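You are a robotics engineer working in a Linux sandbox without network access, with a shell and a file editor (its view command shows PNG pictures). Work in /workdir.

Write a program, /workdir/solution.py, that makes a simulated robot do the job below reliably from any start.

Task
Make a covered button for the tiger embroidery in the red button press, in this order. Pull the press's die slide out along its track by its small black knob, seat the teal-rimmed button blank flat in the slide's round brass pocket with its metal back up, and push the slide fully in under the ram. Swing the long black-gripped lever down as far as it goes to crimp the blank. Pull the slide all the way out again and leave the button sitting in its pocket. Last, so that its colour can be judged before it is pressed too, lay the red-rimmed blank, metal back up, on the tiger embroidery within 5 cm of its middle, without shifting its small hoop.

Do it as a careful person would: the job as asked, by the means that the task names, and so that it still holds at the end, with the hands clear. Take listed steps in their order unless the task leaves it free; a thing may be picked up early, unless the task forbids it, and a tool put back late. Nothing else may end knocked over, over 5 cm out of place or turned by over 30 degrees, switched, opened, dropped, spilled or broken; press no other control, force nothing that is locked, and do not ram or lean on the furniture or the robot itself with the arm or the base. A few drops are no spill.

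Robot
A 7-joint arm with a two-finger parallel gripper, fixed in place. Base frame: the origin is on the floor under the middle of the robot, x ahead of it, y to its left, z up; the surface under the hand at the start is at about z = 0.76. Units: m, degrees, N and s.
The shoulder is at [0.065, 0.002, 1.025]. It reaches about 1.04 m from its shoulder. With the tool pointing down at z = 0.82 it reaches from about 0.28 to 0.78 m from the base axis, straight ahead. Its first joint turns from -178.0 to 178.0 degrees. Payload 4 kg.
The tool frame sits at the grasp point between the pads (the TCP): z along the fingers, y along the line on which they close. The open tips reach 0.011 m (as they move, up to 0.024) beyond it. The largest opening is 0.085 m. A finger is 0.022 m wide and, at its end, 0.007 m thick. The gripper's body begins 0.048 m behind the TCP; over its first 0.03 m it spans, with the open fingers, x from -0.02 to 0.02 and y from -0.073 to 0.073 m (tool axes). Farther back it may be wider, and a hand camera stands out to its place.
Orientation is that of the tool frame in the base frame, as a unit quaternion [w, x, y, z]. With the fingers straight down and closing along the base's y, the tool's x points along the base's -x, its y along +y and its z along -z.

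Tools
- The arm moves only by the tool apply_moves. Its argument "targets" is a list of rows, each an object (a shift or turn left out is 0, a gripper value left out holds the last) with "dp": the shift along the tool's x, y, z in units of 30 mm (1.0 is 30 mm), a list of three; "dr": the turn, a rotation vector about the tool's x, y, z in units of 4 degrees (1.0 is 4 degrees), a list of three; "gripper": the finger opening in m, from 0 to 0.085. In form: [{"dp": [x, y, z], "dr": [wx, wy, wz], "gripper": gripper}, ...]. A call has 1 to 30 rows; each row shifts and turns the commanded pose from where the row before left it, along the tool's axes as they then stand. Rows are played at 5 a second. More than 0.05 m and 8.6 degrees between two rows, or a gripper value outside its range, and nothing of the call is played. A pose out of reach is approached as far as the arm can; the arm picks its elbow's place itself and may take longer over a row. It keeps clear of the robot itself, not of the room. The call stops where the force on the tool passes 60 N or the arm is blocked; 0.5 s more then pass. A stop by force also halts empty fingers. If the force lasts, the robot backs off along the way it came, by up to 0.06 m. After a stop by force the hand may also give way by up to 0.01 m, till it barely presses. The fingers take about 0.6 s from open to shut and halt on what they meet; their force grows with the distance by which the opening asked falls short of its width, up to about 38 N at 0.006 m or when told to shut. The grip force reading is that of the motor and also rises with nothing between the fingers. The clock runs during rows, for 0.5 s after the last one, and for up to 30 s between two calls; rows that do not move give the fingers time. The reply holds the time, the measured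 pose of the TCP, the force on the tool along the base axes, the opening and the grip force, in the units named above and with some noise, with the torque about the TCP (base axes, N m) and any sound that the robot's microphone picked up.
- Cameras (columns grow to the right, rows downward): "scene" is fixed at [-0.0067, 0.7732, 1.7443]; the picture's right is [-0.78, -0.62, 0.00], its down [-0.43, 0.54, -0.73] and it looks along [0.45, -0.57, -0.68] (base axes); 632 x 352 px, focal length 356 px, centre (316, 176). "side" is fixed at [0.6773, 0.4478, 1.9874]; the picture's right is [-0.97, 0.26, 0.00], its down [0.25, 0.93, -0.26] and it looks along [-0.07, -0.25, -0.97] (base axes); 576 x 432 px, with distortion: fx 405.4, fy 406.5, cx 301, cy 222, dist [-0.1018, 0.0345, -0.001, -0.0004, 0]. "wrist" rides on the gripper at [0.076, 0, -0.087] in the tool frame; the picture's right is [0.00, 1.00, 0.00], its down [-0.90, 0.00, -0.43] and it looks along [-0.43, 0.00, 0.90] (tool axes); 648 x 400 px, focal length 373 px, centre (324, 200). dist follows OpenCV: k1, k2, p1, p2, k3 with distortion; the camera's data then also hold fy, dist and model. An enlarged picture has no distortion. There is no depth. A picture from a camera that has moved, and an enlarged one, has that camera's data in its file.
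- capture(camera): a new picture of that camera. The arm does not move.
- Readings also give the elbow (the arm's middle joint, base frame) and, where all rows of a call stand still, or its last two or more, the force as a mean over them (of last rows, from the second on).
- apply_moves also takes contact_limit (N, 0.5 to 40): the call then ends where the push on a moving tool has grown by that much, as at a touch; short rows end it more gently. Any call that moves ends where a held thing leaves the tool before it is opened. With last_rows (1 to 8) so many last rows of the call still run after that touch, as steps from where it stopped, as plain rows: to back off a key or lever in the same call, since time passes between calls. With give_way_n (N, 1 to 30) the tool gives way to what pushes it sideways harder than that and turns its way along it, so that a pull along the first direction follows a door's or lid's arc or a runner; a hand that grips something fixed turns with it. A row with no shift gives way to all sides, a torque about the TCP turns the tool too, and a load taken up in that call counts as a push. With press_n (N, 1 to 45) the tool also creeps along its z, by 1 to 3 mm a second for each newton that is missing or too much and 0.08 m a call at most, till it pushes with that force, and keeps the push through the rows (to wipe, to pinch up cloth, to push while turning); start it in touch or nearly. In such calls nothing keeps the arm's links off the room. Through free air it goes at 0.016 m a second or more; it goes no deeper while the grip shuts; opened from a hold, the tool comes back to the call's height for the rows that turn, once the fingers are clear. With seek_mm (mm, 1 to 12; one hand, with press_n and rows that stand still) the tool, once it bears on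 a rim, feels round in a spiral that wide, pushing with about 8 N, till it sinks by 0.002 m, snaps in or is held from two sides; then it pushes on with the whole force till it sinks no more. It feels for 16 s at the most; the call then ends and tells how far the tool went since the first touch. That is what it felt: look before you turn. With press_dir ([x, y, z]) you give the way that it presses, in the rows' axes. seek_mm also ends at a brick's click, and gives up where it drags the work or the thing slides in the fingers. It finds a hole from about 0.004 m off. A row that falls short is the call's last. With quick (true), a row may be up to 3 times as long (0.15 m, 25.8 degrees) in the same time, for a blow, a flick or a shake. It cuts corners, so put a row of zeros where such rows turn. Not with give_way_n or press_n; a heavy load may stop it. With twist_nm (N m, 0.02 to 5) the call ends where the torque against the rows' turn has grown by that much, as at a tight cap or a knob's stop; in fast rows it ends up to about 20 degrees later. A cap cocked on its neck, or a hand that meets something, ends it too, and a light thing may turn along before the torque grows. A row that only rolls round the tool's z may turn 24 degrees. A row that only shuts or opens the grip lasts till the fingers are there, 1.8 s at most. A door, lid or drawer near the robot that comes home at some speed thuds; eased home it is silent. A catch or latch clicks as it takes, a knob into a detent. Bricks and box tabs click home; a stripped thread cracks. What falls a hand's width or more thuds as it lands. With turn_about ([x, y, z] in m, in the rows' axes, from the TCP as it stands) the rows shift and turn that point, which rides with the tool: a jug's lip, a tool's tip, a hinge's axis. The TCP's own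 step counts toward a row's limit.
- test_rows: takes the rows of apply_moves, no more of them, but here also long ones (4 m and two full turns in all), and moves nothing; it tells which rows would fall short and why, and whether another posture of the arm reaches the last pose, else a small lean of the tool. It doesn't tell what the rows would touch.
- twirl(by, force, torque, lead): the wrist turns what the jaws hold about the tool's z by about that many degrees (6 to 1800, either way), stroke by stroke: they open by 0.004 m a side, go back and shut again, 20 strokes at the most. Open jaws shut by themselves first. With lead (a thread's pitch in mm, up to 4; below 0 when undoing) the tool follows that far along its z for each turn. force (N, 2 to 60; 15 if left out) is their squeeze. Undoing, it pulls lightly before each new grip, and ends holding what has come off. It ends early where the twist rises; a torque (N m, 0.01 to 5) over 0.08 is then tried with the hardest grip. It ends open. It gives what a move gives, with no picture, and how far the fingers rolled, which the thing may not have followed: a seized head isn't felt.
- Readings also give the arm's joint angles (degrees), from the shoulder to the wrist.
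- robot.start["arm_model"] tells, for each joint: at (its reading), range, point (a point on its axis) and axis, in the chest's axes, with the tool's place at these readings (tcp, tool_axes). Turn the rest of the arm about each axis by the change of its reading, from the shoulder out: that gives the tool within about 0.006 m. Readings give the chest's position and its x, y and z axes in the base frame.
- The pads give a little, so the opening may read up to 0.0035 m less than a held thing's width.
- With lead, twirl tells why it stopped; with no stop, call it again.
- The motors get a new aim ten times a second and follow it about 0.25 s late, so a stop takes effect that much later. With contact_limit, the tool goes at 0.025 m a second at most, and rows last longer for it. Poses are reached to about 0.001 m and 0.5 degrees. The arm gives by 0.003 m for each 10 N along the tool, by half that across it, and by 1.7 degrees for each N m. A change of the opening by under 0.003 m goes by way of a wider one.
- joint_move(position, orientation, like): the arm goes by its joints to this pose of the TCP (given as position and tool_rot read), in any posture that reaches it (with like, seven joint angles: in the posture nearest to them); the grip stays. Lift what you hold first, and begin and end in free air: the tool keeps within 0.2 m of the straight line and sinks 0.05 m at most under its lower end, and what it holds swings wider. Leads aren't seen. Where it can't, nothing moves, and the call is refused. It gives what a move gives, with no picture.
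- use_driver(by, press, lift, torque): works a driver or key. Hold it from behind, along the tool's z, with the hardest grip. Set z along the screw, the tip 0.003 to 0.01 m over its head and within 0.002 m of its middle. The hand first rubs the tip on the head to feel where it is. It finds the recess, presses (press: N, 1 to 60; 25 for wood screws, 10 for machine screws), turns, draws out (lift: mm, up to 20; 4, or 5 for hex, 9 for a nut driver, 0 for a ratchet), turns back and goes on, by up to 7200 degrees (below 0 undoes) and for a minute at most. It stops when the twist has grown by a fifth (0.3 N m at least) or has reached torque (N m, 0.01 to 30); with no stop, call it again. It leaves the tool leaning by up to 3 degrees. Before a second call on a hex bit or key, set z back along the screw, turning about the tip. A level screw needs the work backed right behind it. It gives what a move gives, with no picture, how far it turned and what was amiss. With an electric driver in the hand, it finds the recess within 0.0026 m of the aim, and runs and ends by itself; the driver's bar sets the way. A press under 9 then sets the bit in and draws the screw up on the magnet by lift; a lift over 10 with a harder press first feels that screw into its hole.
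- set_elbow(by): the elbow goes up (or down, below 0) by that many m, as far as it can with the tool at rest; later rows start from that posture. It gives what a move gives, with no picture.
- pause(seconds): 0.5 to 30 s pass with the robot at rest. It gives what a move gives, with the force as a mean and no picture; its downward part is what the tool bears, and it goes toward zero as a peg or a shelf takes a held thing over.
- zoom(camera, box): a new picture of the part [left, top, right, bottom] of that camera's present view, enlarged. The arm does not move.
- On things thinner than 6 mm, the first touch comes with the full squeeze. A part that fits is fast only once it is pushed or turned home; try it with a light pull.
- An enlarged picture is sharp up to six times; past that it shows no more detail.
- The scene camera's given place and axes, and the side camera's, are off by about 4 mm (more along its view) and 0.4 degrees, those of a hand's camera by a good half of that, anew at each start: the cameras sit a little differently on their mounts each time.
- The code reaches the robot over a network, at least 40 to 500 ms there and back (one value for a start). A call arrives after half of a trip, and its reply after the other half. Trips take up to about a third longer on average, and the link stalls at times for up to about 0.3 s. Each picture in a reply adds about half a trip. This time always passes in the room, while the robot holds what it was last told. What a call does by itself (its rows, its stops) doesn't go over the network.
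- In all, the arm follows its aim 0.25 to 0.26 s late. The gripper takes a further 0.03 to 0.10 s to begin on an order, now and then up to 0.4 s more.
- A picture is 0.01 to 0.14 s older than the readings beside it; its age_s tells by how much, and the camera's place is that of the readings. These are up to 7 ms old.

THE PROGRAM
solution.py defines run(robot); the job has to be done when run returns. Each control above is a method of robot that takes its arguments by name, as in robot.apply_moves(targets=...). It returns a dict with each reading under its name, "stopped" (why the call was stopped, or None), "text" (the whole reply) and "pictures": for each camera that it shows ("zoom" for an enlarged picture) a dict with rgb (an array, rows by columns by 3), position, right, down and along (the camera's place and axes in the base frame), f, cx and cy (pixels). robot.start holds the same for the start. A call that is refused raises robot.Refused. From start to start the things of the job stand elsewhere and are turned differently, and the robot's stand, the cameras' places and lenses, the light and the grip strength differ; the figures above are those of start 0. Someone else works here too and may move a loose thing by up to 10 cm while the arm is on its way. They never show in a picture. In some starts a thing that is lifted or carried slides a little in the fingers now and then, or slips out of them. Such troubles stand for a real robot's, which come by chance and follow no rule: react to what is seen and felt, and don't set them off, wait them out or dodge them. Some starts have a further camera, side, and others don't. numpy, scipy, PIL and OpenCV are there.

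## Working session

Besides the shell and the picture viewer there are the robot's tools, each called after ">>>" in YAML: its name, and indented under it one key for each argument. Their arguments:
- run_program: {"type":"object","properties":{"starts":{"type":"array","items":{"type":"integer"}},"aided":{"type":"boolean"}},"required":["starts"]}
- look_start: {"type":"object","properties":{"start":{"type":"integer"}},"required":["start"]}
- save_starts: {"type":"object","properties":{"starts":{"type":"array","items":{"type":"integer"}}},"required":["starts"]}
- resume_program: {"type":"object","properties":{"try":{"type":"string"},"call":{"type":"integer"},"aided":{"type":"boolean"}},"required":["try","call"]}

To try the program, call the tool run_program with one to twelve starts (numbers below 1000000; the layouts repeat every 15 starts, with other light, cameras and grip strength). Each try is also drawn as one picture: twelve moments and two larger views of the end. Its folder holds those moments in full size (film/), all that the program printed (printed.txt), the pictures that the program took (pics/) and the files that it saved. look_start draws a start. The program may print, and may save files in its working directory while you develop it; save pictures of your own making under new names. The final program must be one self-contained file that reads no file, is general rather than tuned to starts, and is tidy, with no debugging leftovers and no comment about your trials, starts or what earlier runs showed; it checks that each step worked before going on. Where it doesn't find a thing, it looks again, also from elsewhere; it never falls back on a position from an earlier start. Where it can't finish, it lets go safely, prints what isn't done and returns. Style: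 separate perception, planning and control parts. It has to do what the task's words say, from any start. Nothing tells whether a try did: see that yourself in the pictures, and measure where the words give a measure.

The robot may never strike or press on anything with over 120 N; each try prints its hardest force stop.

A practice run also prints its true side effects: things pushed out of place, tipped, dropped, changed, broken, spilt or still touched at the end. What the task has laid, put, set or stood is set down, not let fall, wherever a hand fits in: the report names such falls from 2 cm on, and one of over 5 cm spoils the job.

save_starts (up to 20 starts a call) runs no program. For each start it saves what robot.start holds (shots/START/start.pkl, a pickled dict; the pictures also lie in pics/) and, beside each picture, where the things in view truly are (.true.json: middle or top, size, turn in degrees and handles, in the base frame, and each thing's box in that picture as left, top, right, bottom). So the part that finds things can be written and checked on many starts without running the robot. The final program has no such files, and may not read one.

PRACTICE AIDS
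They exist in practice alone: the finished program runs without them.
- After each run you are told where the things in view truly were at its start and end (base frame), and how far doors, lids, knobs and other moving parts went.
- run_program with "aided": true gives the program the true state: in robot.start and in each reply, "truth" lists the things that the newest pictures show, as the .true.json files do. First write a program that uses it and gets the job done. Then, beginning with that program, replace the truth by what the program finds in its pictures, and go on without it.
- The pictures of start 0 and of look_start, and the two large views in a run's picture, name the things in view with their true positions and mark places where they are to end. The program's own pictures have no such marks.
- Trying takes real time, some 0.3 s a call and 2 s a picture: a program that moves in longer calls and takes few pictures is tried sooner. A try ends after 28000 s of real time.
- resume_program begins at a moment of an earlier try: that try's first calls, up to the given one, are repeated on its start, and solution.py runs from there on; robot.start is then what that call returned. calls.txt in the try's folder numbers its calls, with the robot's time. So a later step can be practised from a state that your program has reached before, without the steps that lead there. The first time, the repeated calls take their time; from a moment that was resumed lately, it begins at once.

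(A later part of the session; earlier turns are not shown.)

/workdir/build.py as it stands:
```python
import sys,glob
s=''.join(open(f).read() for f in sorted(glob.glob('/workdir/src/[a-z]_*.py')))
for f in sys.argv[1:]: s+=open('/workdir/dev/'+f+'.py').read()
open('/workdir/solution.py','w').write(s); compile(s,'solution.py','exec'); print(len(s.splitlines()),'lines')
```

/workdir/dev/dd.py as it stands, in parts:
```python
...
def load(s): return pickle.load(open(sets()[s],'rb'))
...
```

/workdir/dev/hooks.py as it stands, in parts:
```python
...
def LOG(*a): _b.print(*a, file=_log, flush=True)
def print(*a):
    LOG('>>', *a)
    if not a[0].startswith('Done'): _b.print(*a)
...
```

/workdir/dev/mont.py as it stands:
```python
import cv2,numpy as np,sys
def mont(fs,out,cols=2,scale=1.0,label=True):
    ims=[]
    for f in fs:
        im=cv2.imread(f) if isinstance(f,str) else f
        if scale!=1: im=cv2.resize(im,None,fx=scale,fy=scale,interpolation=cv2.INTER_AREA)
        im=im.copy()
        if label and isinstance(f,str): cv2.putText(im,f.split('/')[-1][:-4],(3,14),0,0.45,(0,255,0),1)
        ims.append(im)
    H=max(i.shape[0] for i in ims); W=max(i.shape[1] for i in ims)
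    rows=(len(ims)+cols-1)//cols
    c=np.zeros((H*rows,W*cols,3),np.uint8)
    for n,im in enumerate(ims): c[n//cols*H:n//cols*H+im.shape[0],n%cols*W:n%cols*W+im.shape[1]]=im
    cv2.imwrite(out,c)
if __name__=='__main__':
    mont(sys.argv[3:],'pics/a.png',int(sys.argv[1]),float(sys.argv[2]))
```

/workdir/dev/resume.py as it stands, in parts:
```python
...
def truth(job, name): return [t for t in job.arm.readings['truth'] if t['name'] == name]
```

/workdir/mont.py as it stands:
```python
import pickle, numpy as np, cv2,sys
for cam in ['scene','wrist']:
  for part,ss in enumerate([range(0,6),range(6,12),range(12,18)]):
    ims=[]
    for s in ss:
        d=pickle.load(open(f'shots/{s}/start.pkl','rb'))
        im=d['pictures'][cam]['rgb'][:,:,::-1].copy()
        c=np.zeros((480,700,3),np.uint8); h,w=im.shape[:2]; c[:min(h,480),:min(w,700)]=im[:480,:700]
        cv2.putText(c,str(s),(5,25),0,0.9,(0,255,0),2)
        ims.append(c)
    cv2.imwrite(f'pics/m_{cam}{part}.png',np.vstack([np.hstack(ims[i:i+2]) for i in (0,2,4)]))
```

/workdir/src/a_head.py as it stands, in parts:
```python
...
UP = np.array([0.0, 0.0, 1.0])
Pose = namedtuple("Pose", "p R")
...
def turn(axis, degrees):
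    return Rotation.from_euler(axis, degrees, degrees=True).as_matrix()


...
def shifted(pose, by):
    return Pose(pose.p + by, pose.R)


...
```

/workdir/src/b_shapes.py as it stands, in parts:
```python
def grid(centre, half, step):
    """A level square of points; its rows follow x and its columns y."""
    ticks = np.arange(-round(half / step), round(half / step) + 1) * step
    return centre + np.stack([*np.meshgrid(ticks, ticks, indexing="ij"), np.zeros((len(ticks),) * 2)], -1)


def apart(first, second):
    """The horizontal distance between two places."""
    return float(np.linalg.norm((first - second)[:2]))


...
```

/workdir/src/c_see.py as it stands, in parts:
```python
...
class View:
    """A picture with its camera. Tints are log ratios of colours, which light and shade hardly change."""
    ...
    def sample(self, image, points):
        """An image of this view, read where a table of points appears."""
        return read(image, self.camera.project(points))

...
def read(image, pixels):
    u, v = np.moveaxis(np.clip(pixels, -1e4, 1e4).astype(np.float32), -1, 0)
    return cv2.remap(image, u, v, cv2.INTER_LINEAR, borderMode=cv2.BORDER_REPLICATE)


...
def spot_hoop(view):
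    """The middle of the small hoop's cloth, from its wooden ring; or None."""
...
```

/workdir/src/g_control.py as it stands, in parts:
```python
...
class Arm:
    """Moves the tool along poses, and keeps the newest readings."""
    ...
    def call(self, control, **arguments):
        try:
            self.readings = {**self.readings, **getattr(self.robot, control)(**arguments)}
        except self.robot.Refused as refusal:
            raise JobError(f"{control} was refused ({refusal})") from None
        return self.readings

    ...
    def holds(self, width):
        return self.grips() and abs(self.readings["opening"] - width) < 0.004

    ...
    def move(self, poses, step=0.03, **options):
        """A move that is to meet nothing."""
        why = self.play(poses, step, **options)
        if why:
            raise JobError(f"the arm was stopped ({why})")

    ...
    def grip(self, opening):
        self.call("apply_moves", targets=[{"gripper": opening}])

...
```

View /workdir/pics/a.png

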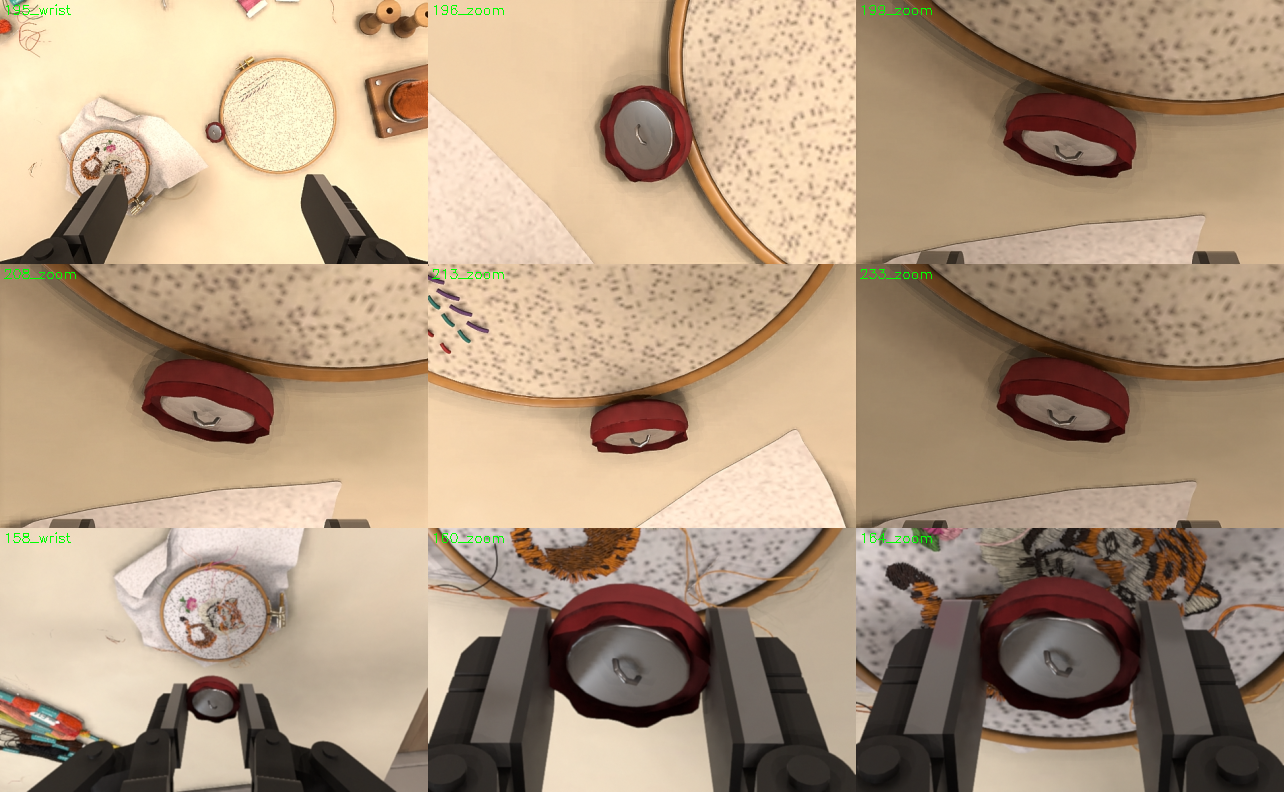

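```bash
cd /workdir && cp solution.py dev/last_full.py && tail -8 runs/019_start48/calls.txt | cut -c1-200; cat dev/x3.py; cat > solution.py <<'E'
def run(robot):
    r = robot.apply_moves(targets=[{"gripper": 0.04}])
    print(r["time"], r["stopped"], r["position"], r["opening"])
    r = robot.capture(camera="wrist")
    print([(t["name"], t.get("centre"), t.get("tilt")) for t in r["truth"]])
E
```

```text
132 228.3 s zoom
133 229.8 s apply_moves
134 229.9 s zoom
135 231.4 s apply_moves
136 231.5 s zoom
137 232.5 s apply_moves
138 234.5 s apply_moves
139 234.9 s apply_moves

def run(robot):
    job = Job(robot); arm = job.arm
    job.press = Press(np.array([0.8099, -0.1395, 0.7604]), -0.2); job.travel = 0.0; job.eye.mount = np.array([.0034, -.0002, -0.0008, .02, .12, .11])
    _sw = job.swing
    def sw(a, b, side):
        _sw(a, b, side)
        if b in (55, 78, 90): arm.call('capture', camera='scene'); job.eye.look()
    job.swing = sw
    try: job.crimp()
    except JobError as e: print(str(e))
    job.sightings = []
    job.refine_press = lambda v: None
    job.present_button()
```

>>> resume_program:
  try: "019_start48"
  call: 138
  aided: true

```text
start 48: the program ran to its end; ended at 229 s after 2 calls; force stops 0; side effects: none; picture: runs/020_start48/film.png
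truly, at the start (base frame, m): die slide middle [0.466, -0.735, 0.78], slid to 0.0 (shut 0.0, open 0.08); button blank middle [0.14, -0.305, 0.767], turned 88.0 degrees; press die top [0.474, -0.742, 0.784], turned -135.0 degrees; press lever middle [0.469, -0.785, 0.984], turned to -0.0 degrees (shut 0.0, open 90.0); button blank middle [0.322, -0.309, 0.767], turned -68.0 degrees; tiger embroidery hoop middle [0.687, 0.019, 0.767], turned 12.0 degrees; floss cone middle [0.385, -0.414, 0.824], turned -135.0 degrees; winder chuck middle [0.308, -0.491, 0.806], turned to 0.0 degrees (shut 0.0, open 360.0); practice hoop middle [0.524, -0.31, 0.765], turned -115.0 degrees
truly, at the end (base frame, m): die slide middle [0.41, -0.678, 0.78], slid to 0.08 (shut 0.0, open 0.08); button blank middle [0.417, -0.685, 0.793], turned -26.0 degrees; press die top [0.417, -0.686, 0.784], turned -135.0 degrees; press lever middle [0.469, -0.785, 0.984], turned to -0.0 degrees (shut 0.0, open 90.0); button blank middle [0.685, 0.015, 0.78], turned 76.0 degrees; tiger embroidery hoop middle [0.687, 0.019, 0.767], turned 12.0 degrees; parked thread middle [0.659, -0.008, 0.776]; parked thread middle [0.658, -0.013, 0.773]; parked thread middle [0.701, 0.053, 0.772]; parked thread middle [0.644, 0.004, 0.772]; parked thread middle [0.648, -0.01, 0.772]; linen cloth middle [0.661, -0.015, 0.764]; parked thread middle [0.645, -0.009, 0.773]; parked thread middle [0.672, 0.059, 0.772]; parked thread middle [0.672, 0.059, 0.771]; parked thread middle [0.715, 0.056, 0.77]
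truly, parts that move: die slide slides from 0 (shut) to 80 (open) mm: 0 at the start, 0 to 80 on the way, 80 at the end; press lever turns from 0 (shut) to 90 (open) degrees: -0 at the start, -0 to 84.5 on the way, -0 at the end; winder chuck turns from 0 (shut) to 360 (open) degrees: 0 at the start, 0 to 0 on the way, 0 at the end; press ram slides from -1 (shut) to 31 (open) mm: 0 at the start, 0 to 28.1 on the way, 0 at the end; winder crank turns from 0 (shut) to 360 (open) degrees: 0 at the start, 0 to 0 on the way, 0 at the end; practice hoop screw turns from -360 (shut) to 0 (open) degrees: 0 at the start, 0 to 0 on the way, 0 at the end; hoop thumb screw turns from -360 (shut) to 360 (open) degrees: -0 at the start, -0 to -0 on the way, -0 at the end
228.8 None [0.6866, 0.0135, 0.7997] 0.0398
[('die slide', [0.41, -0.678, 0.78], None), ('button blank', [0.417, -0.685, 0.793], 0), ('press die', None, None), ('press lever', [0.469, -0.785, 0.984], None), ('button blank', [0.685, 0.015, 0.78], 7), ('tiger embroidery hoop', [0.687, 0.019, 0.767], 0), ('parked thread', [0.659, -0.008, 0.776], None), ('parked thread', [0.658, -0.013, 0.773], None), ('parked thread', [0.701, 0.053, 0.772], None), ('parked thread', [0.644, 0.004, 0.772], None), ('parked thread', [0.648, -0.01, 0.772], None), ('linen cloth', [0.661, -0.015, 0.764], None), ('parked thread', [0.645, -0.009, 0.773], None), ('parked thread', [0.672, 0.059, 0.772], None), ('parked thread', [0.672, 0.059, 0.771], None), ('parked thread', [0.715, 0.056, 0.77], None)]
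```

```bash
cd /workdir && cat > dev/x4.py <<'E'

def run(robot):
    import builtins
    arm = Arm(robot)
    home = arm.pose
    def tr():
        r = arm.call('capture', camera='wrist')
        b = min((t for t in r['truth'] if t['name'] == 'button blank'), key=lambda t: apart(np.array(t['centre']), home.p))
        h = [t for t in r['truth'] if t['name'].startswith('tiger')][0]
        return np.array(b['centre']), b['tilt'], h['centre']
    c0, t0, h0 = tr()
    off = home.p - c0
    LOG('start', c0, t0, h0)
    rng = np.random.default_rng(0)
    for i in range(CYCLES):
        arm.grip(0.04)
        if arm.readings['stopped']:
            builtins.print('stopped at cycle', i, arm.readings['stopped']); return
        c, t, h = tr()
        LOG('cycle', i, c * 1000, t, h)
        if i % 15 == 0: builtins.print(i, c, t, h)
        g = Pose(c + off * [1, 1, 0], home.R); g.p[2] = home.p[2] - 0.002
        arm.move([g]); arm.grip(0.0)
        if not arm.holds(0.0287): builtins.print('miss', i); return
        goal = Pose(home.p + np.r_[rng.uniform(-.004, .004, 2), GAP], home.R)
        arm.move([shifted(g, 0.005 * UP), shifted(goal, 0.002 * UP), goal])
    builtins.print('end', tr())
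CYCLES = 60; GAP = 0.0
E
python3 build.py hooks resume x4
```

```text
1353 lines
```

>>> resume_program:
  try: "019_start48"
  call: 138
  aided: true

```text
start 48: the program ran to its end; ended at 245 s after 22 calls; force stops 0; side effects: the physics blew up; hoop was pushed out of place; wally+ is still touched; spool stand is still touched; finished is still touched; pressed on show rail with the arm or base; picture: runs/021_start48/film.png
truly, at the start (base frame, m): die slide middle [0.466, -0.735, 0.78], slid to 0.0 (shut 0.0, open 0.08); button blank middle [0.14, -0.305, 0.767], turned 88.0 degrees; press die top [0.474, -0.742, 0.784], turned -135.0 degrees; press lever middle [0.469, -0.785, 0.984], turned to -0.0 degrees (shut 0.0, open 90.0); button blank middle [0.322, -0.309, 0.767], turned -68.0 degrees; tiger embroidery hoop middle [0.687, 0.019, 0.767], turned 12.0 degrees; floss cone middle [0.385, -0.414, 0.824], turned -135.0 degrees; winder chuck middle [0.308, -0.491, 0.806], turned to 0.0 degrees (shut 0.0, open 360.0); practice hoop middle [0.524, -0.31, 0.765], turned -115.0 degrees
truly, parts that move: die slide slides from 0 (shut) to 80 (open) mm: 0 at the start, 0 to 80 on the way, 0 at the end; press lever turns from 0 (shut) to 90 (open) degrees: -0 at the start, -0 to -0 on the way, -0 at the end; winder chuck turns from 0 (shut) to 360 (open) degrees: 0 at the start, 0 to 0 on the way, 0 at the end
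0 [0.7 0.  0.8] 7 [0.687, 0.019, 0.767]
stopped at cycle 4 stopped in row 1: the simulation cannot go on; the commanded pose is now the measured one
```

```bash
cd /workdir && cut -c1-250 runs/021_start48/log.txt; python3 dev/mont.py 3 0.66 $(ls runs/021_start48/pics/*wrist.png | tail -6)
```

```text
  1 227.8 capture {} [686.5  13.4 799.4] F [0.0, 0.1, -0.5] o 0.0285 22.6 
      truth [('die slide', 0.08, [0.41, -0.678, 0.78], None), ('button bl', None, [0.417, -0.685, 0.793], 0), ('button bl', None, [0.687, 0.014, 0.782], 5), ('tiger emb', None, [0.687, 0.019, 0.767], 0)]
start [0.7 0.  0.8] 5 [0.687, 0.019, 0.767]
  2 229.0 apply_m {'n': 1, 'g': 0.04} [686.7  13.5 799.9] F [-0.1, -0.1, 0.0] o 0.0399 0.1 
  3 229.0 capture {} [686.7  13.5 799.9] F [-0.1, -0.1, 0.0] o 0.0399 0.1 
      truth [('die slide', 0.08, [0.41, -0.678, 0.78], None), ('button bl', None, [0.417, -0.685, 0.793], 0), ('button bl', None, [0.686, 0.015, 0.78], 7), ('tiger emb', None, [0.687, 0.019, 0.767], 0)]
cycle 0 [686.  15. 780.] 7 [0.687, 0.019, 0.767]
  4 229.9 apply_m {'n': 1} [685.1  14.  797. ] F [-0.2, 0.0, -0.2] o 0.0399 0.0 
  5 230.9 apply_m {'n': 1, 'g': 0.0} [685.4  14.2 797.3] F [0.7, 0.3, -0.2] o 0.0285 23.2 
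  6 232.1 apply_m {'n': 3} [687.8  12.6 799.6] F [0.3, 0.2, 0.5] o 0.0285 22.4 
  7 233.1 apply_m {'n': 1, 'g': 0.04} [687.8  12.8 799.6] F [-0.1, 0.0, 0.2] o 0.0399 0.0 
  8 233.1 capture {} [687.8  12.8 799.6] F [-0.1, 0.0, 0.2] o 0.0399 0.0 
      truth [('die slide', 0.08, [0.41, -0.678, 0.78], None), ('button bl', None, [0.417, -0.685, 0.793], 0), ('button bl', None, [0.688, 0.014, 0.78], 7), ('tiger emb', None, [0.687, 0.018, 0.767], 0)]
cycle 1 [688.  14. 780.] 7 [0.687, 0.018, 0.767]
  9 234.1 apply_m {'n': 1} [687.8  12.5 797.1] F [-0.5, -0.1, -0.5] o 0.0399 0.1 
 10 235.0 apply_m {'n': 1, 'g': 0.0} [687.8  12.6 797.2] F [-0.2, 0.1, -0.5] o 0.0282 22.5 
 11 236.2 apply_m {'n': 3} [682.6   9.7 799. ] F [-0.5, 1.0, 0.5] o 0.0282 22.7 
 12 237.2 apply_m {'n': 1, 'g': 0.04} [682.6   9.5 798.9] F [0.1, -0.2, 0.1] o 0.0409 0.1 
 13 237.2 capture {} [682.6   9.5 798.9] F [0.1, -0.2, 0.1] o 0.0409 0.1 
      truth [('die slide', 0.08, [0.41, -0.678, 0.78], None), ('button bl', None, [0.417, -0.685, 0.793], 0), ('button bl', None, [0.683, 0.01, 0.78], 5), ('tiger emb', None, [0.687, 0.018, 0.767], 0)]
cycle 2 [683.  10. 780.] 5 [0.687, 0.018, 0.767]
 14 238.2 apply_m {'n': 1} [682.8   9.5 797.9] F [0.2, -0.2, 0.2] o 0.0409 0.1 
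 15 239.2 apply_m {'n': 1, 'g': 0.0} [682.8   9.5 797.9] F [0.0, -0.2, 0.5] o 0.0278 22.7 
 16 240.4 apply_m {'n': 3} [688.4  16.5 799.2] F [-0.7, 0.8, -0.3] o 0.0286 22.5 
 17 241.4 apply_m {'n': 1, 'g': 0.04} [688.4  16.5 799.5] F [0.5, -0.5, 0.6] o 0.04 0.1 
 18 241.4 capture {} [688.4  16.5 799.5] F [0.5, -0.5, 0.6] o 0.04 0.1 
      truth [('die slide', 0.08, [0.41, -0.678, 0.78], None), ('button bl', None, [0.417, -0.685, 0.793], 0), ('button bl', None, [0.69, 0.017, 0.78], 8), ('tiger emb', None, [0.687, 0.018, 0.767], 0)]
cycle 3 [690.  17. 780.] 8 [0.687, 0.018, 0.767]
 19 242.3 apply_m {'n': 1} [689.6  15.9 796.8] F [-0.3, -0.1, 0.6] o 0.04 0.0 
 20 243.3 apply_m {'n': 1, 'g': 0.0} [689.6  15.9 797.1] F [-0.9, -0.2, -0.4] o 0.0278 22.7 
 21 244.5 apply_m {'n': 3} [687.6  16.8 800.5] F [0.3, 0.1, -1.0] o 0.0278 23.2 
 22 244.9 apply_m {'n': 1, 'g': 0.04} [ 943.5 -246.  1494.4] F [-1176074.7, 1485952.7, 36752.9] o 0.0558 0.1 stopped in row 1: the simulation cannot go on; the commanded pose is now the measured one ('heard', 'click')
```

View /workdir/pics/a.png

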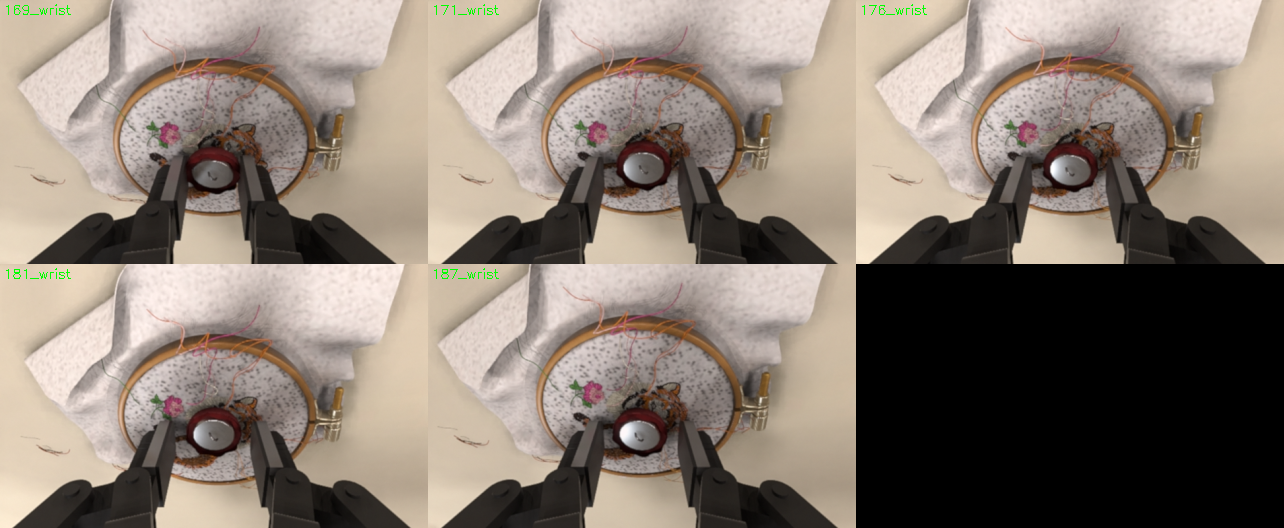

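```bash
cd /workdir && cat > dev/t20.py <<'E'
import pickle,glob,numpy as np
for r in sorted(glob.glob('runs/01[0-9]_start*/truth.pkl')):
    T=pickle.load(open(r,'rb'))
    n,t=T[-1]
    h=[x for x in t if x['name'].startswith('tiger')]
    if not h: continue
    h=h[0]; hc=np.array(h['centre'])
    b=[x for x in t if x['name']=='button blank' and np.linalg.norm(np.array(x['centre'])-hc)<0.05]
    if not b: continue
    a=np.radians(h['yaw'] if 'yaw' in h else h.get('turn',0)); R=np.array([[np.cos(a),np.sin(a)],[-np.sin(a),np.cos(a)]])
    print(r[5:16], np.degrees(a).round(), 'blank', (R@(np.array(b[0]['centre'])-hc)[:2]*1000).round(), b[0]['centre'][2], b[0]['tilt'])
T=pickle.load(open('runs/021_start48/truth.pkl','rb'))
for x in T[0][1]:
    if x['name'] in('parked thread','linen cloth','tiger embroidery hoop'): print(x)
print()
for x in T[-1][1]:
    if x['name'] in('parked thread',): print(x['centre'],end=' ')
E
python3 dev/t20.py
```

```text
014_start36 157.0 blank [ -2. -10.] 0.779 2
015_start36 156.0 blank [-6. -9.] 0.779 0
016_start36 157.0 blank [-6. -8.] 0.779 3
017_start34 5.0 blank [-1. -5.] 0.78 6
017_start35 -16.0 blank [-1. -5.] 0.78 6
017_start38 -79.0 blank [ 2. -6.] 0.78 6
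017_start39 -37.0 blank [-1. -4.] 0.78 7
019_start40 -4.0 blank [-1. -5.] 0.78 7
019_start41 -90.0 blank [ 1. -4.] 0.78 7
019_start42 -132.0 blank [ 3. -3.] 0.78 8
019_start43 -170.0 blank [-2. -3.] 0.78 7
019_start44 -139.0 blank [-1.  1.] 0.78 9
019_start45 10.0 blank [ 0. -5.] 0.78 6
019_start46 -90.0 blank [ 1. -4.] 0.78 7
019_start48 12.0 blank [-0. -6.] 0.791 6
019_start52 173.0 blank [ 2. -3.] 0.78 8
{'name': 'tiger embroidery hoop', 'centre': [0.687, 0.019, 0.767], 'size': [0.108, 0.116, 0.013], 'yaw': 12.0, 'tilt': 0, 'foot_top_z': [0.76, 0.773]}
{'name': 'parked thread', 'centre': [0.659, -0.008, 0.776], 'corners': [[0.666, -0.007, 0.772], [0.661, -0.002, 0.779], [0.65, -0.016, 0.772], [0.65, -0.016, 0.772]], 'top_z': 0.779}
{'name': 'parked thread', 'centre': [0.658, -0.013, 0.773], 'corners': [[0.688, -0.005, 0.772], [0.681, 0.001, 0.774], [0.645, -0.014, 0.773], [0.644, -0.035, 0.767]], 'top_z': 0.779}
{'name': 'parked thread', 'centre': [0.701, 0.053, 0.772], 'corners': [[0.689, 0.021, 0.773], [0.712, 0.074, 0.761], [0.694, 0.077, 0.765], [0.689, 0.021, 0.773]], 'top_z': 0.777}
{'name': 'parked thread', 'centre': [0.644, 0.004, 0.772], 'corners': [[0.671, 0.009, 0.773], [0.671, 0.009, 0.773], [0.63, 0.011, 0.766], [0.635, -0.003, 0.773]], 'top_z': 0.775}
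{'name': 'parked thread', 'centre': [0.648, -0.01, 0.772], 'corners': [[0.679, -0.009, 0.772], [0.676, -0.006, 0.773], [0.621, -0.004, 0.763], [0.621, -0.004, 0.763]], 'top_z': 0.782}
{'name': 'linen cloth', 'centre': [0.661, -0.015, 0.764], 'corners': [[0.701, -0.086, 0.764], [0.762, -0.032, 0.762], [0.666, 0.083, 0.76], [0.553, 0.018, 0.76]], 'top_z': 0.786}
{'name': 'parked thread', 'centre': [0.645, -0.009, 0.773], 'corners': [[0.647, -0.044, 0.765], [0.671, 0.008, 0.773], [0.631, 0.01, 0.768], [0.647, -0.044, 0.765]], 'top_z': 0.781}
{'name': 'parked thread', 'centre': [0.672, 0.059, 0.772], 'corners': [[0.686, 0.046, 0.772], [0.671, 0.075, 0.769], [0.667, 0.073, 0.77], [0.677, 0.046, 0.773]], 'top_z': 0.774}
{'name': 'parked thread', 'centre': [0.672, 0.059, 0.771], 'corners': [[0.687, 0.045, 0.772], [0.672, 0.073, 0.768], [0.664, 0.07, 0.77], [0.677, 0.044, 0.773]], 'top_z': 0.775}
{'name': 'parked thread', 'centre': [0.684, -0.043, 0.771], 'corners': [[0.678, -0.056, 0.764], [0.691, -0.029, 0.772], [0.691, -0.029, 0.772], [0.678, -0.056, 0.764]], 'top_z': 0.774}

[0.659, -0.008, 0.776] [0.703, 0.053, 0.772] [0.659, -0.014, 0.773] [0.671, 0.059, 0.772] [0.644, 0.003, 0.772] [0.669, 0.058, 0.771] [0.649, -0.011, 0.772] [0.715, 0.055, 0.77] [0.645, -0.01, 0.774] 
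```

```bash
cd /workdir && cat dev/t16.py | head -30; cat dev/geo.py | head -30; cat > dev/t21.py <<'E'
import pickle,glob,numpy as np,cv2
from scipy.spatial import ConvexHull
tiles=[]
for r in sorted(glob.glob('runs/01[79]_start*/truth.pkl')):
    T=pickle.load(open(r,'rb'))
    img=np.full((300,300,3),255,np.uint8); S=2.0
    cv2.circle(img,(150,150),int(52*S),(0,100,200),1)
    best=None
    for n,t in T:
        h=[x for x in t if x['name'].startswith('tiger')]
        th=[x for x in t if x['name']=='parked thread']
        if h and (best is None or len(th)>len(best[1])): best=(h[0],th)
    if not best: continue
    h,th=best; hc=np.array(h['centre']); a=np.radians(h['yaw']); R=np.array([[np.cos(a),np.sin(a)],[-np.sin(a),np.cos(a)]])
    for x in th:
        c=(np.array(x['corners'])-hc)[:,:2]@R.T*1000
        cv2.polylines(img,[np.c_[150+S*c[:,0],150-S*c[:,1]].astype(np.int32)],True,(200,0,0),1)
    for p in ((20,-14),(-19,18)): cv2.circle(img,(int(150+S*p[0]),int(150-S*p[1])),int(14.35*S),(0,0,255),1)
    cv2.putText(img,r[9:16]+' %d n%d'%(h['yaw'],len(th)),(2,12),0,0.45,(0,0,0))
    tiles.append(img)
while len(tiles)%5: tiles.append(tiles[0]*0)
cv2.imwrite('pics/a.png',np.vstack([np.hstack(tiles[i:i+5]) for i in range(0,len(tiles),5)]))
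E
python3 dev/t21.py
```

```text
import sys,re,glob,pickle; sys.path.insert(0,'/workdir'); sys.path.insert(0,'/workdir/dev')
from solution import *
from geo import load
np.set_printoptions(suppress=True,precision=1,linewidth=200)
def zooms(run):
    L=open(run+'/log.txt').read().split('\n')
    pics=sorted(f for f in glob.glob(run+'/pics/*.png') if '/000_' not in f)
    idx=[i for i,l in enumerate(L) if re.match(r'\s*\d+\s+[\d.]+ (capture|zoom)',l)]
    pics=pics[-len(idx):]
    for i,f in zip(idx,pics):
        if 'zoom' in L[i]:
            for l in L[i+1:i+3]:
                if 'find_blank' in l: yield int(L[i].split()[0]),f[:-4],l.split()[1],l,L[i+1:i+5]
if __name__=='__main__':
  for run in sys.argv[1:]:
    for n,f,col,l,nxt in zooms(run):
        v=View(load(f),np.zeros(6))
        m=re.search(r'Blank\[(.*?)\]',l)
        if not m:
            tool=np.array(load(f)['position']); near=v.camera.position+v.camera.axes@np.r_[(v.size/2-v.camera.centre)/v.camera.f,1]*0.127
            b=find_blank(v,col,near); print(run,n,'was None ->',b and (b.back*1000,b.tilt)); continue
        near=np.array(m.group(1).split(),float)/1000
        b=find_blank(v,col,near)
        if col=='teal' and abs(near[2]-.795)<.006: print(run,n,'ripple %.3f'%rim_ripple(v,b),'depth %.2f'%v.camera.depth(near),[x for x in nxt if '>>' in x])
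import json,numpy as np,cv2
def load(path):
    c=json.load(open(path+'.json')); c['rgb']=cv2.imread(path+'.png')[:,:,::-1].copy(); return c
def ray(c,u,v):
    d=np.array(c['along'])+np.array(c['right'])*(u-c['cx'])/c['f']+np.array(c['down'])*(v-c['cy'])/c['f']; return np.array(c['position']),d/np.linalg.norm(d)
def tri(obs):
    A=np.zeros((3,3));b=np.zeros(3)
    for c,u,v in obs:
        o,d=ray(c,u,v); M=np.eye(3)-np.outer(d,d); A+=M;b+=M@o
    p=np.linalg.solve(A,b); res=[np.linalg.norm(np.cross(p-ray(*o)[0],ray(*o)[1]))*1000 for o in obs]
    return p,res
def atz(c,u,v,z):
    o,d=ray(c,u,v); return o+d*(z-o[2])/d[2]
def atx(c,u,v,x):
    o,d=ray(c,u,v); return o+d*(x-o[0])/d[0]
def proj(c,P):
    d=np.atleast_2d(P)-c['position']; z=d@c['along']; return np.c_[c['cx']+c['f']*(d@c['right'])/z,c['cy']+c['f']*(d@c['down'])/z]
```

View /workdir/pics/a.png

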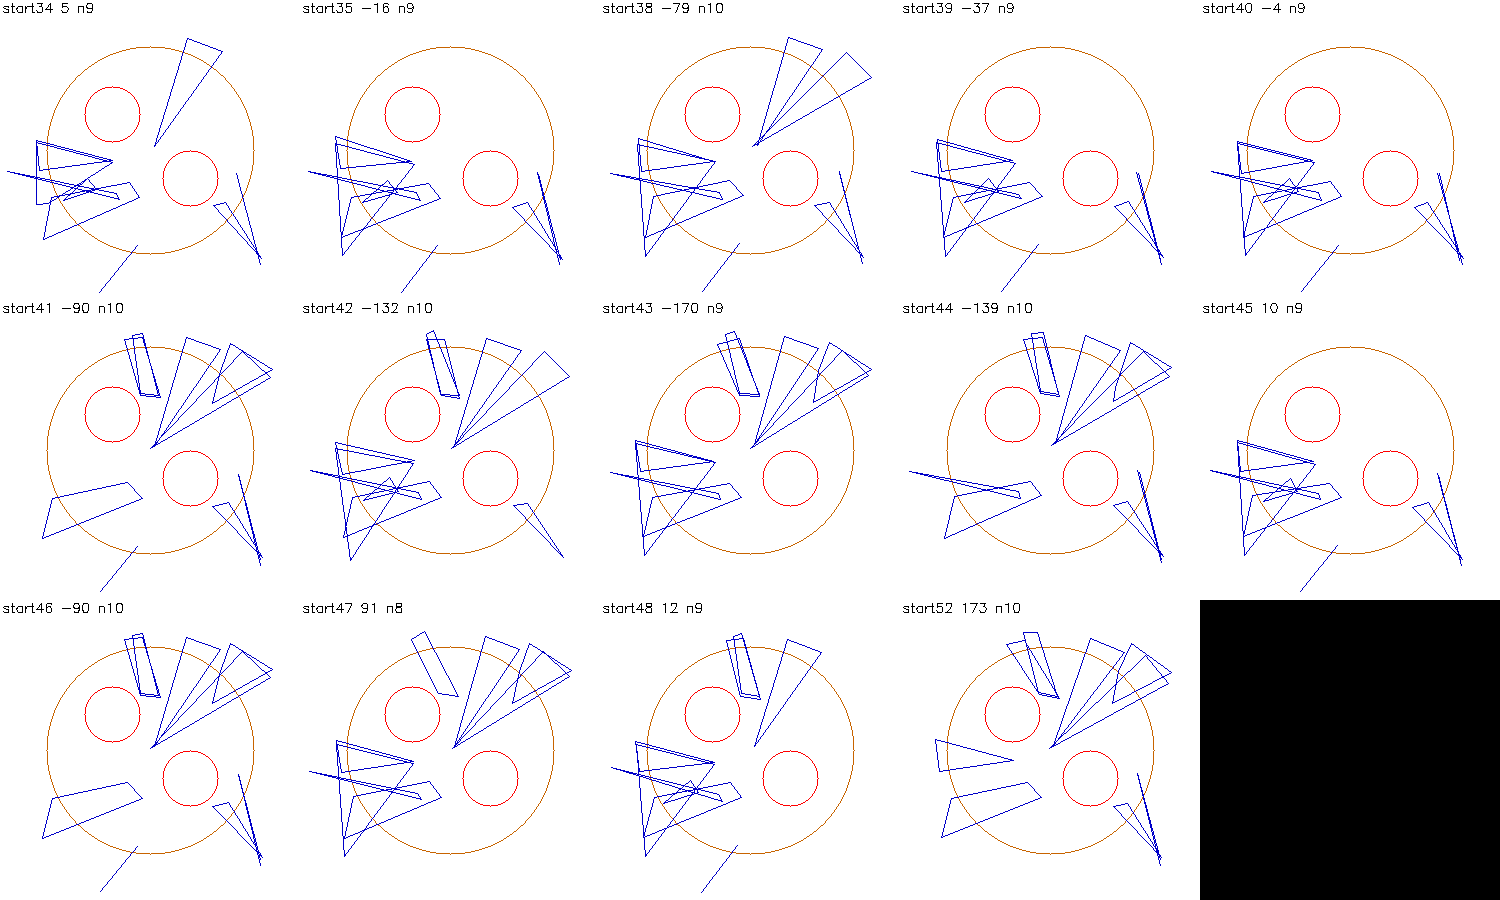

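```bash
cd /workdir && cp dev/last_full.py solution.py && mkdir -p /tmp/lib && python3 build.py && cat > dev/t22.py <<'E'
import sys,re,glob,pickle; sys.path.insert(0,'/workdir'); sys.path.insert(0,'/workdir/dev')
from solution import *
from geo import load
def hoopviews(pattern='runs/01[79]_start*'):
  for run in sorted(glob.glob(pattern)):
    L=open(run+'/log.txt').read().split('\n')
    pics=sorted(f for f in glob.glob(run+'/pics/*.png') if '/000_' not in f)
    idx=[i for i,l in enumerate(L) if re.match(r'\s*\d+\s+[\d.]+ (capture|zoom)',l)]
    T=dict(pickle.load(open(run+'/truth.pkl','rb')))
    for i,f in zip(idx,pics):
        n=int(L[i].split()[0])
        if 'capture' in L[i] and any('spot_hoop [' in l for l in L[i+1:i+4]):
            h=[x for x in T[n] if x['name'].startswith('tiger')]
            if h: yield run,n,View(load(f[:-4]),np.zeros(6)),h[0],L[i]
if __name__=='__main__':
  tiles=[]
  for run,n,v,h,l in hoopviews():
    if ' o 0.02' not in l: continue
    c=spot_hoop(v)
    pts=c+(grid(np.zeros(3),0.075,0.0005)@turn('z',h['yaw']).T)
    img=np.stack([v.sample(v.rgb[...,k].copy(),pts) for k in (2,1,0)],-1).astype(np.uint8)
    img=np.ascontiguousarray(img.transpose(1,0,2)[::-1])
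    for p in ((20,-14),(-22,16)): cv2.circle(img,(int(150+2*p[0]),int(150-2*p[1])),int(14.35*2),(255,0,0),1)
    cv2.putText(img,run[9:16]+' %d'%n,(2,12),0,0.45,(0,160,0)); tiles.append(img)
  tiles=tiles[:15]
  while len(tiles)%5: tiles.append(tiles[0]*0)
  cv2.imwrite('pics/a.png',np.vstack([np.hstack(tiles[i:i+5]) for i in range(0,len(tiles),5)]))
E
python3 dev/t22.py
```

```text
1270 lines
```

View /workdir/pics/a.png

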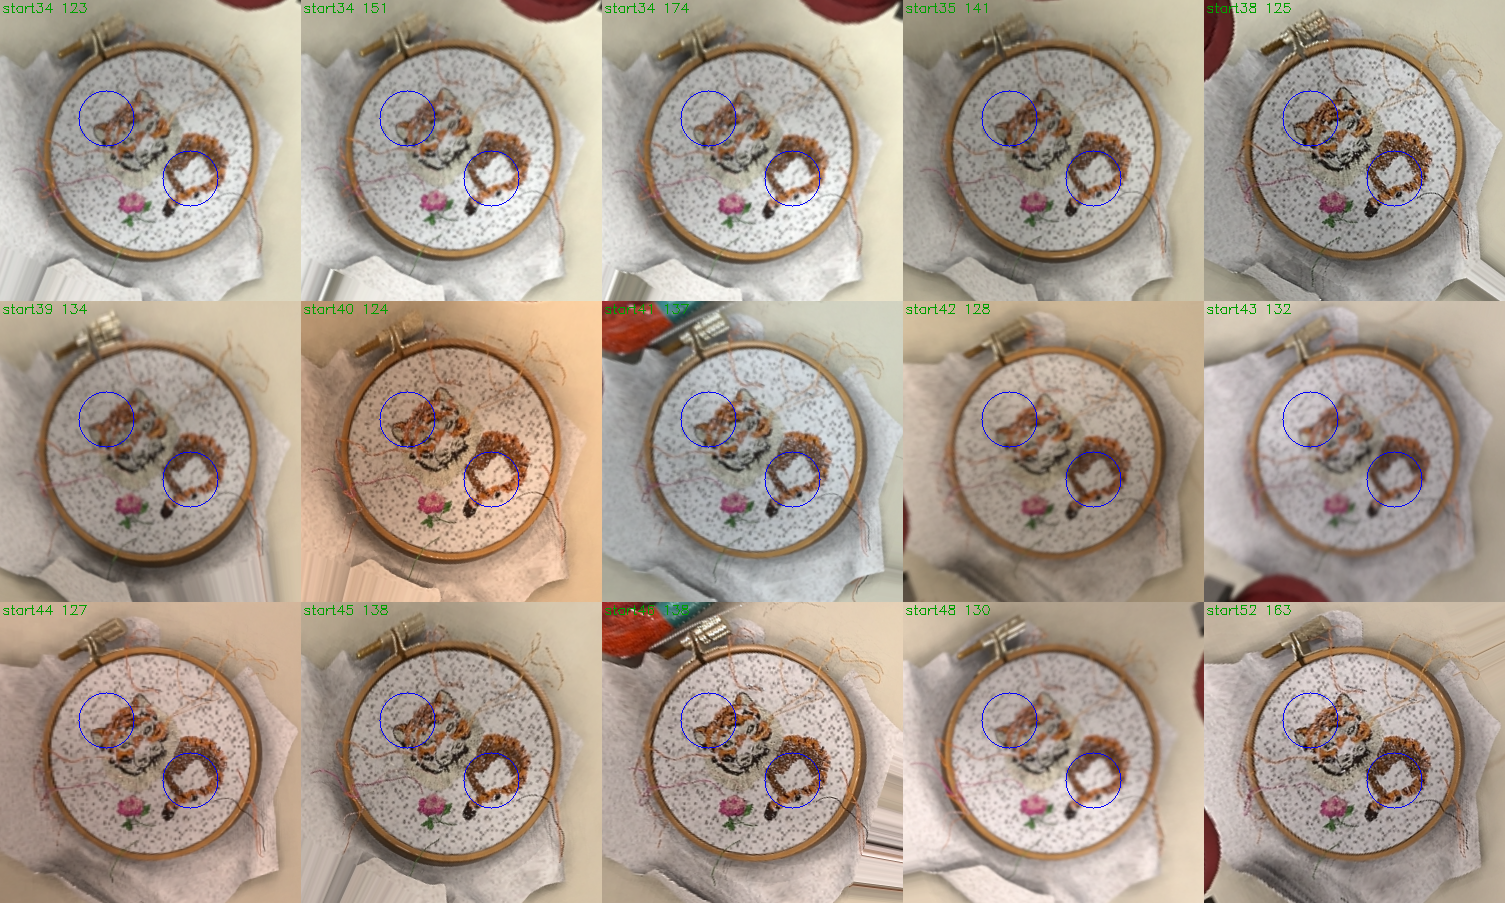

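```bash
cd /workdir && sed -i 's/^    LOG(.start., c0, t0, h0)/    arm.move([shifted(home, 0.02 * UP), shifted(home, SPOT + 0.02 * UP)], 0.01); home = shifted(home, SPOT); arm.move([home], 0.005)/; s/^CYCLES = 60; GAP = 0.0/CYCLES = 60; GAP = 0.0; SPOT = np.array([0.0195, -0.0025, 0])/; s/uniform(-.004, .004, 2)/uniform(-.003, .003, 2)/' dev/x4.py && python3 build.py hooks resume x4
```

```text
1353 lines
```

>>> resume_program:
  try: "019_start48"
  call: 138
  aided: true

```text
start 48: the program ran to its end; ended at 277 s after 57 calls; force stops 0; side effects: button blank red was dropped, not set down; button blank was let fall 5 cm into its place; picture: runs/022_start48/film.png
truly, at the start (base frame, m): die slide middle [0.466, -0.735, 0.78], slid to 0.0 (shut 0.0, open 0.08); button blank middle [0.14, -0.305, 0.767], turned 88.0 degrees; press die top [0.474, -0.742, 0.784], turned -135.0 degrees; press lever middle [0.469, -0.785, 0.984], turned to -0.0 degrees (shut 0.0, open 90.0); button blank middle [0.322, -0.309, 0.767], turned -68.0 degrees; tiger embroidery hoop middle [0.687, 0.019, 0.767], turned 12.0 degrees; floss cone middle [0.385, -0.414, 0.824], turned -135.0 degrees; winder chuck middle [0.308, -0.491, 0.806], turned to 0.0 degrees (shut 0.0, open 360.0); practice hoop middle [0.524, -0.31, 0.765], turned -115.0 degrees
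truly, at the end (base frame, m): die slide middle [0.41, -0.678, 0.78], slid to 0.08 (shut 0.0, open 0.08); button blank middle [0.417, -0.685, 0.793], turned -26.0 degrees; press die top [0.417, -0.686, 0.784], turned -135.0 degrees; press lever middle [0.469, -0.785, 0.984], turned to -0.0 degrees (shut 0.0, open 90.0); button blank middle [0.656, 0.192, 0.767], turned 109.0 degrees; tiger embroidery hoop middle [0.691, 0.015, 0.767], turned 9.0 degrees; parked thread middle [0.716, 0.037, 0.774]; parked thread middle [0.721, 0.05, 0.77]; parked thread middle [0.744, -0.013, 0.772]; parked thread middle [0.747, -0.009, 0.772]; parked thread middle [0.747, -0.011, 0.772]; parked thread middle [0.662, -0.01, 0.776]; parked thread middle [0.675, 0.051, 0.774]; parked thread middle [0.66, -0.015, 0.773]; parked thread middle [0.676, 0.053, 0.772]; linen cloth middle [0.663, -0.018, 0.764]
truly, parts that move: die slide slides from 0 (shut) to 80 (open) mm: 0 at the start, 0 to 80 on the way, 80 at the end; press lever turns from 0 (shut) to 90 (open) degrees: -0 at the start, -0 to -0 on the way, -0 at the end; winder chuck turns from 0 (shut) to 360 (open) degrees: 0 at the start, 0 to 0 on the way, 0 at the end
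0 [0.7 0.  0.8] 0 [0.687, 0.019, 0.767]
miss 10
```

```bash
cd /workdir && grep -v truth runs/022_start48/log.txt | cut -c1-170; python3 dev/mont.py 4 0.5 $(ls runs/022_start48/pics/*wrist.png | tail -12)
```

```text
  1 227.8 capture {} [686.5  13.4 799.4] F [0.0, 0.1, -0.5] o 0.0285 22.6 
  2 229.5 apply_m {'n': 4} [705.1  12.  819.8] F [-0.6, 0.1, 0.8] o 0.0285 22.6 
  3 231.1 apply_m {'n': 5} [706.7   9.9 799.1] F [0.0, -0.3, -0.1] o 0.0285 23.1 
  4 232.1 apply_m {'n': 1, 'g': 0.04} [707.1   9.8 800.4] F [-0.2, -0.4, -0.6] o 0.0399 0.1 
  5 232.1 capture {} [707.1   9.8 800.4] F [-0.2, -0.4, -0.6] o 0.0399 0.1 
cycle 0 [706.  11. 779.] 0 [0.687, 0.019, 0.767]
  6 233.1 apply_m {'n': 1} [705.3  10.1 796.8] F [-0.1, 0.3, -0.1] o 0.0399 0.1 
  7 234.1 apply_m {'n': 1, 'g': 0.0} [705.4  10.3 797.3] F [-0.1, -0.3, 0.0] o 0.0285 22.8 
  8 235.2 apply_m {'n': 3} [707.2   9.3 799. ] F [0.3, -0.6, -0.9] o 0.0285 22.9 
  9 236.2 apply_m {'n': 1, 'g': 0.04} [707.2   9.4 799.2] F [-0.1, -0.7, 0.0] o 0.0399 0.2 
 10 236.2 capture {} [707.2   9.4 799.2] F [-0.1, -0.7, 0.0] o 0.0399 0.2 
cycle 1 [708.  10. 779.] 0 [0.689, 0.014, 0.767]
 11 237.2 apply_m {'n': 1} [706.6  10.4 796.8] F [-0.2, 0.1, 0.5] o 0.0399 0.2 
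 12 238.2 apply_m {'n': 1, 'g': 0.0} [706.9   9.5 797.1] F [0.3, 0.7, 0.5] o 0.028 22.8 
 13 239.4 apply_m {'n': 3} [704.    8.1 799.1] F [-0.3, -0.3, -0.5] o 0.0283 23.0 
 14 240.4 apply_m {'n': 1, 'g': 0.04} [704.    8.3 799.2] F [0.3, 0.1, -0.7] o 0.0399 0.0 
 15 240.4 capture {} [704.    8.3 799.2] F [0.3, 0.1, -0.7] o 0.0399 0.0 
cycle 2 [705.   9. 779.] 0 [0.691, 0.012, 0.767]
 16 241.3 apply_m {'n': 1} [704.8   8.9 797.8] F [-0.7, -0.7, -0.2] o 0.0399 0.0 
 17 242.5 apply_m {'n': 1, 'g': 0.0} [704.8   9.  797.7] F [-0.3, -0.1, 0.6] o 0.0284 22.3 
 18 243.7 apply_m {'n': 3} [708.2  12.8 799.7] F [1.1, -0.2, 0.0] o 0.0284 22.7 
 19 244.7 apply_m {'n': 1, 'g': 0.04} [708.2  12.7 799.8] F [0.4, 0.3, -0.3] o 0.0402 0.1 
 20 244.7 capture {} [708.2  12.7 799.8] F [0.4, 0.3, -0.3] o 0.0402 0.1 
cycle 3 [709.  13. 779.] 0 [0.691, 0.012, 0.767]
 21 245.9 apply_m {'n': 1} [707.8  12.6 797.1] F [-0.6, 0.9, -0.5] o 0.0405 0.0 
 22 246.9 apply_m {'n': 1, 'g': 0.0} [707.9  12.7 797.2] F [-0.6, -0.5, -0.2] o 0.0285 23.0 
 23 248.1 apply_m {'n': 3} [707.1  12.4 798.9] F [0.1, -0.1, 0.3] o 0.0285 22.9 
 24 249.1 apply_m {'n': 1, 'g': 0.04} [707.1  12.3 798.7] F [1.3, -0.7, -0.4] o 0.0402 0.1 
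 25 249.1 capture {} [707.1  12.3 798.7] F [1.3, -0.7, -0.4] o 0.0402 0.1 
cycle 4 [708.  13. 779.] 0 [0.691, 0.012, 0.767]
 26 250.2 apply_m {'n': 1} [706.8  12.1 798. ] F [0.5, 0.5, -0.2] o 0.0402 0.0 
 27 251.2 apply_m {'n': 1, 'g': 0.0} [707.   12.3 798.2] F [-0.1, 0.2, 0.9] o 0.0287 22.5 
 28 252.4 apply_m {'n': 3} [706.2  14.1 798.4] F [0.2, 0.4, -0.2] o 0.0287 22.5 
 29 253.4 apply_m {'n': 1, 'g': 0.04} [706.2  14.  798.4] F [0.4, -0.2, 0.1] o 0.0403 0.0 
 30 253.4 capture {} [706.2  14.  798.4] F [0.4, -0.2, 0.1] o 0.0403 0.0 
cycle 5 [707.  14. 779.] 0 [0.691, 0.012, 0.767]
 31 254.3 apply_m {'n': 1} [707.1  13.4 797.7] F [-0.5, 0.9, 0.1] o 0.0403 0.0 
 32 255.5 apply_m {'n': 1, 'g': 0.0} [707.1  13.3 797.8] F [0.1, 0.1, 1.1] o 0.0284 22.9 
 33 256.7 apply_m {'n': 3} [708.2   7.6 799.3] F [-0.1, 0.1, -0.4] o 0.0284 22.3 
 34 257.7 apply_m {'n': 1, 'g': 0.04} [708.1   7.7 799.4] F [0.4, 0.2, -0.4] o 0.04 0.1 
 35 257.7 capture {} [708.1   7.7 799.4] F [0.4, 0.2, -0.4] o 0.04 0.1 
cycle 6 [710.   8. 779.] 0 [0.691, 0.012, 0.767]
 36 258.7 apply_m {'n': 1} [708.8   7.9 798.1] F [0.3, 0.0, -0.3] o 0.04 0.1 
 37 259.7 apply_m {'n': 1, 'g': 0.0} [709.4   7.4 797.9] F [0.2, 0.0, 0.6] o 0.0286 22.6 
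 38 261.0 apply_m {'n': 3} [707.5   8.2 799.1] F [-0.7, -0.2, -0.2] o 0.0286 23.1 
 39 262.0 apply_m {'n': 1, 'g': 0.04} [707.6   8.  799.3] F [-0.4, 0.0, -0.7] o 0.0406 0.1 
 40 262.0 capture {} [707.6   8.  799.3] F [-0.4, 0.0, -0.7] o 0.0406 0.1 
cycle 7 [709.   9. 779.] 0 [0.691, 0.012, 0.767]
 41 262.9 apply_m {'n': 1} [708.4   8.2 796.7] F [0.0, 0.2, 0.0] o 0.0406 0.1 
 42 264.1 apply_m {'n': 1, 'g': 0.0} [708.5   8.2 797.1] F [0.3, -0.9, 0.7] o 0.0284 22.8 
 43 265.4 apply_m {'n': 3} [706.4   9.2 799. ] F [0.7, -0.2, 0.4] o 0.0284 22.6 
 44 266.3 apply_m {'n': 1, 'g': 0.04} [706.6   9.3 799.2] F [0.5, 0.3, -0.2] o 0.0399 0.1 
 45 266.3 capture {} [706.6   9.3 799.2] F [0.5, 0.3, -0.2] o 0.0399 0.1 
cycle 8 [707.  10. 779.] 0 [0.691, 0.011, 0.767]
 46 267.3 apply_m {'n': 1} [706.5   8.8 798.1] F [-0.5, 0.3, 0.1] o 0.0399 0.1 
 47 268.3 apply_m {'n': 1, 'g': 0.0} [706.4   9.2 798.3] F [0.1, -0.4, 0.3] o 0.0285 22.4 
 48 269.5 apply_m {'n': 3} [709.4  11.1 798.7] F [0.9, 0.2, -1.1] o 0.0285 22.9 
 49 270.5 apply_m {'n': 1, 'g': 0.04} [709.1  11.8 798.7] F [-1.3, -0.3, -0.1] o 0.0397 0.0 
 50 270.5 capture {} [709.1  11.8 798.7] F [-1.3, -0.3, -0.1] o 0.0397 0.0 
cycle 9 [708.  10. 779.] 0 [0.691, 0.013, 0.767]
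 51 271.4 apply_m {'n': 1} [707.7   8.7 797.3] F [0.8, -0.1, -1.0] o 0.0397 0.0 
 52 272.4 apply_m {'n': 1, 'g': 0.0} [707.7   9.  797.6] F [0.8, 0.0, -0.2] o 0.0288 22.3 
 53 273.6 apply_m {'n': 3} [704.7  10.6 800.2] F [0.5, -0.2, 0.2] o 0.0288 23.3 
 54 274.6 apply_m {'n': 1, 'g': 0.04} [704.6  10.5 800.1] F [-0.2, -0.1, -1.1] o 0.04 0.1 
 55 274.6 capture {} [704.6  10.5 800.1] F [-0.2, -0.1, -1.1] o 0.04 0.1 
cycle 10 [706.  11. 779.] 0 [0.691, 0.013, 0.767]
 56 275.6 apply_m {'n': 1} [705.7  10.1 796.8] F [-0.4, 0.2, -0.3] o 0.04 0.0 
 57 277.0 apply_m {'n': 1, 'g': 0.0} [705.6  10.3 796.8] F [-0.1, 0.0, 0.3] o 0.0039 0.0 
```

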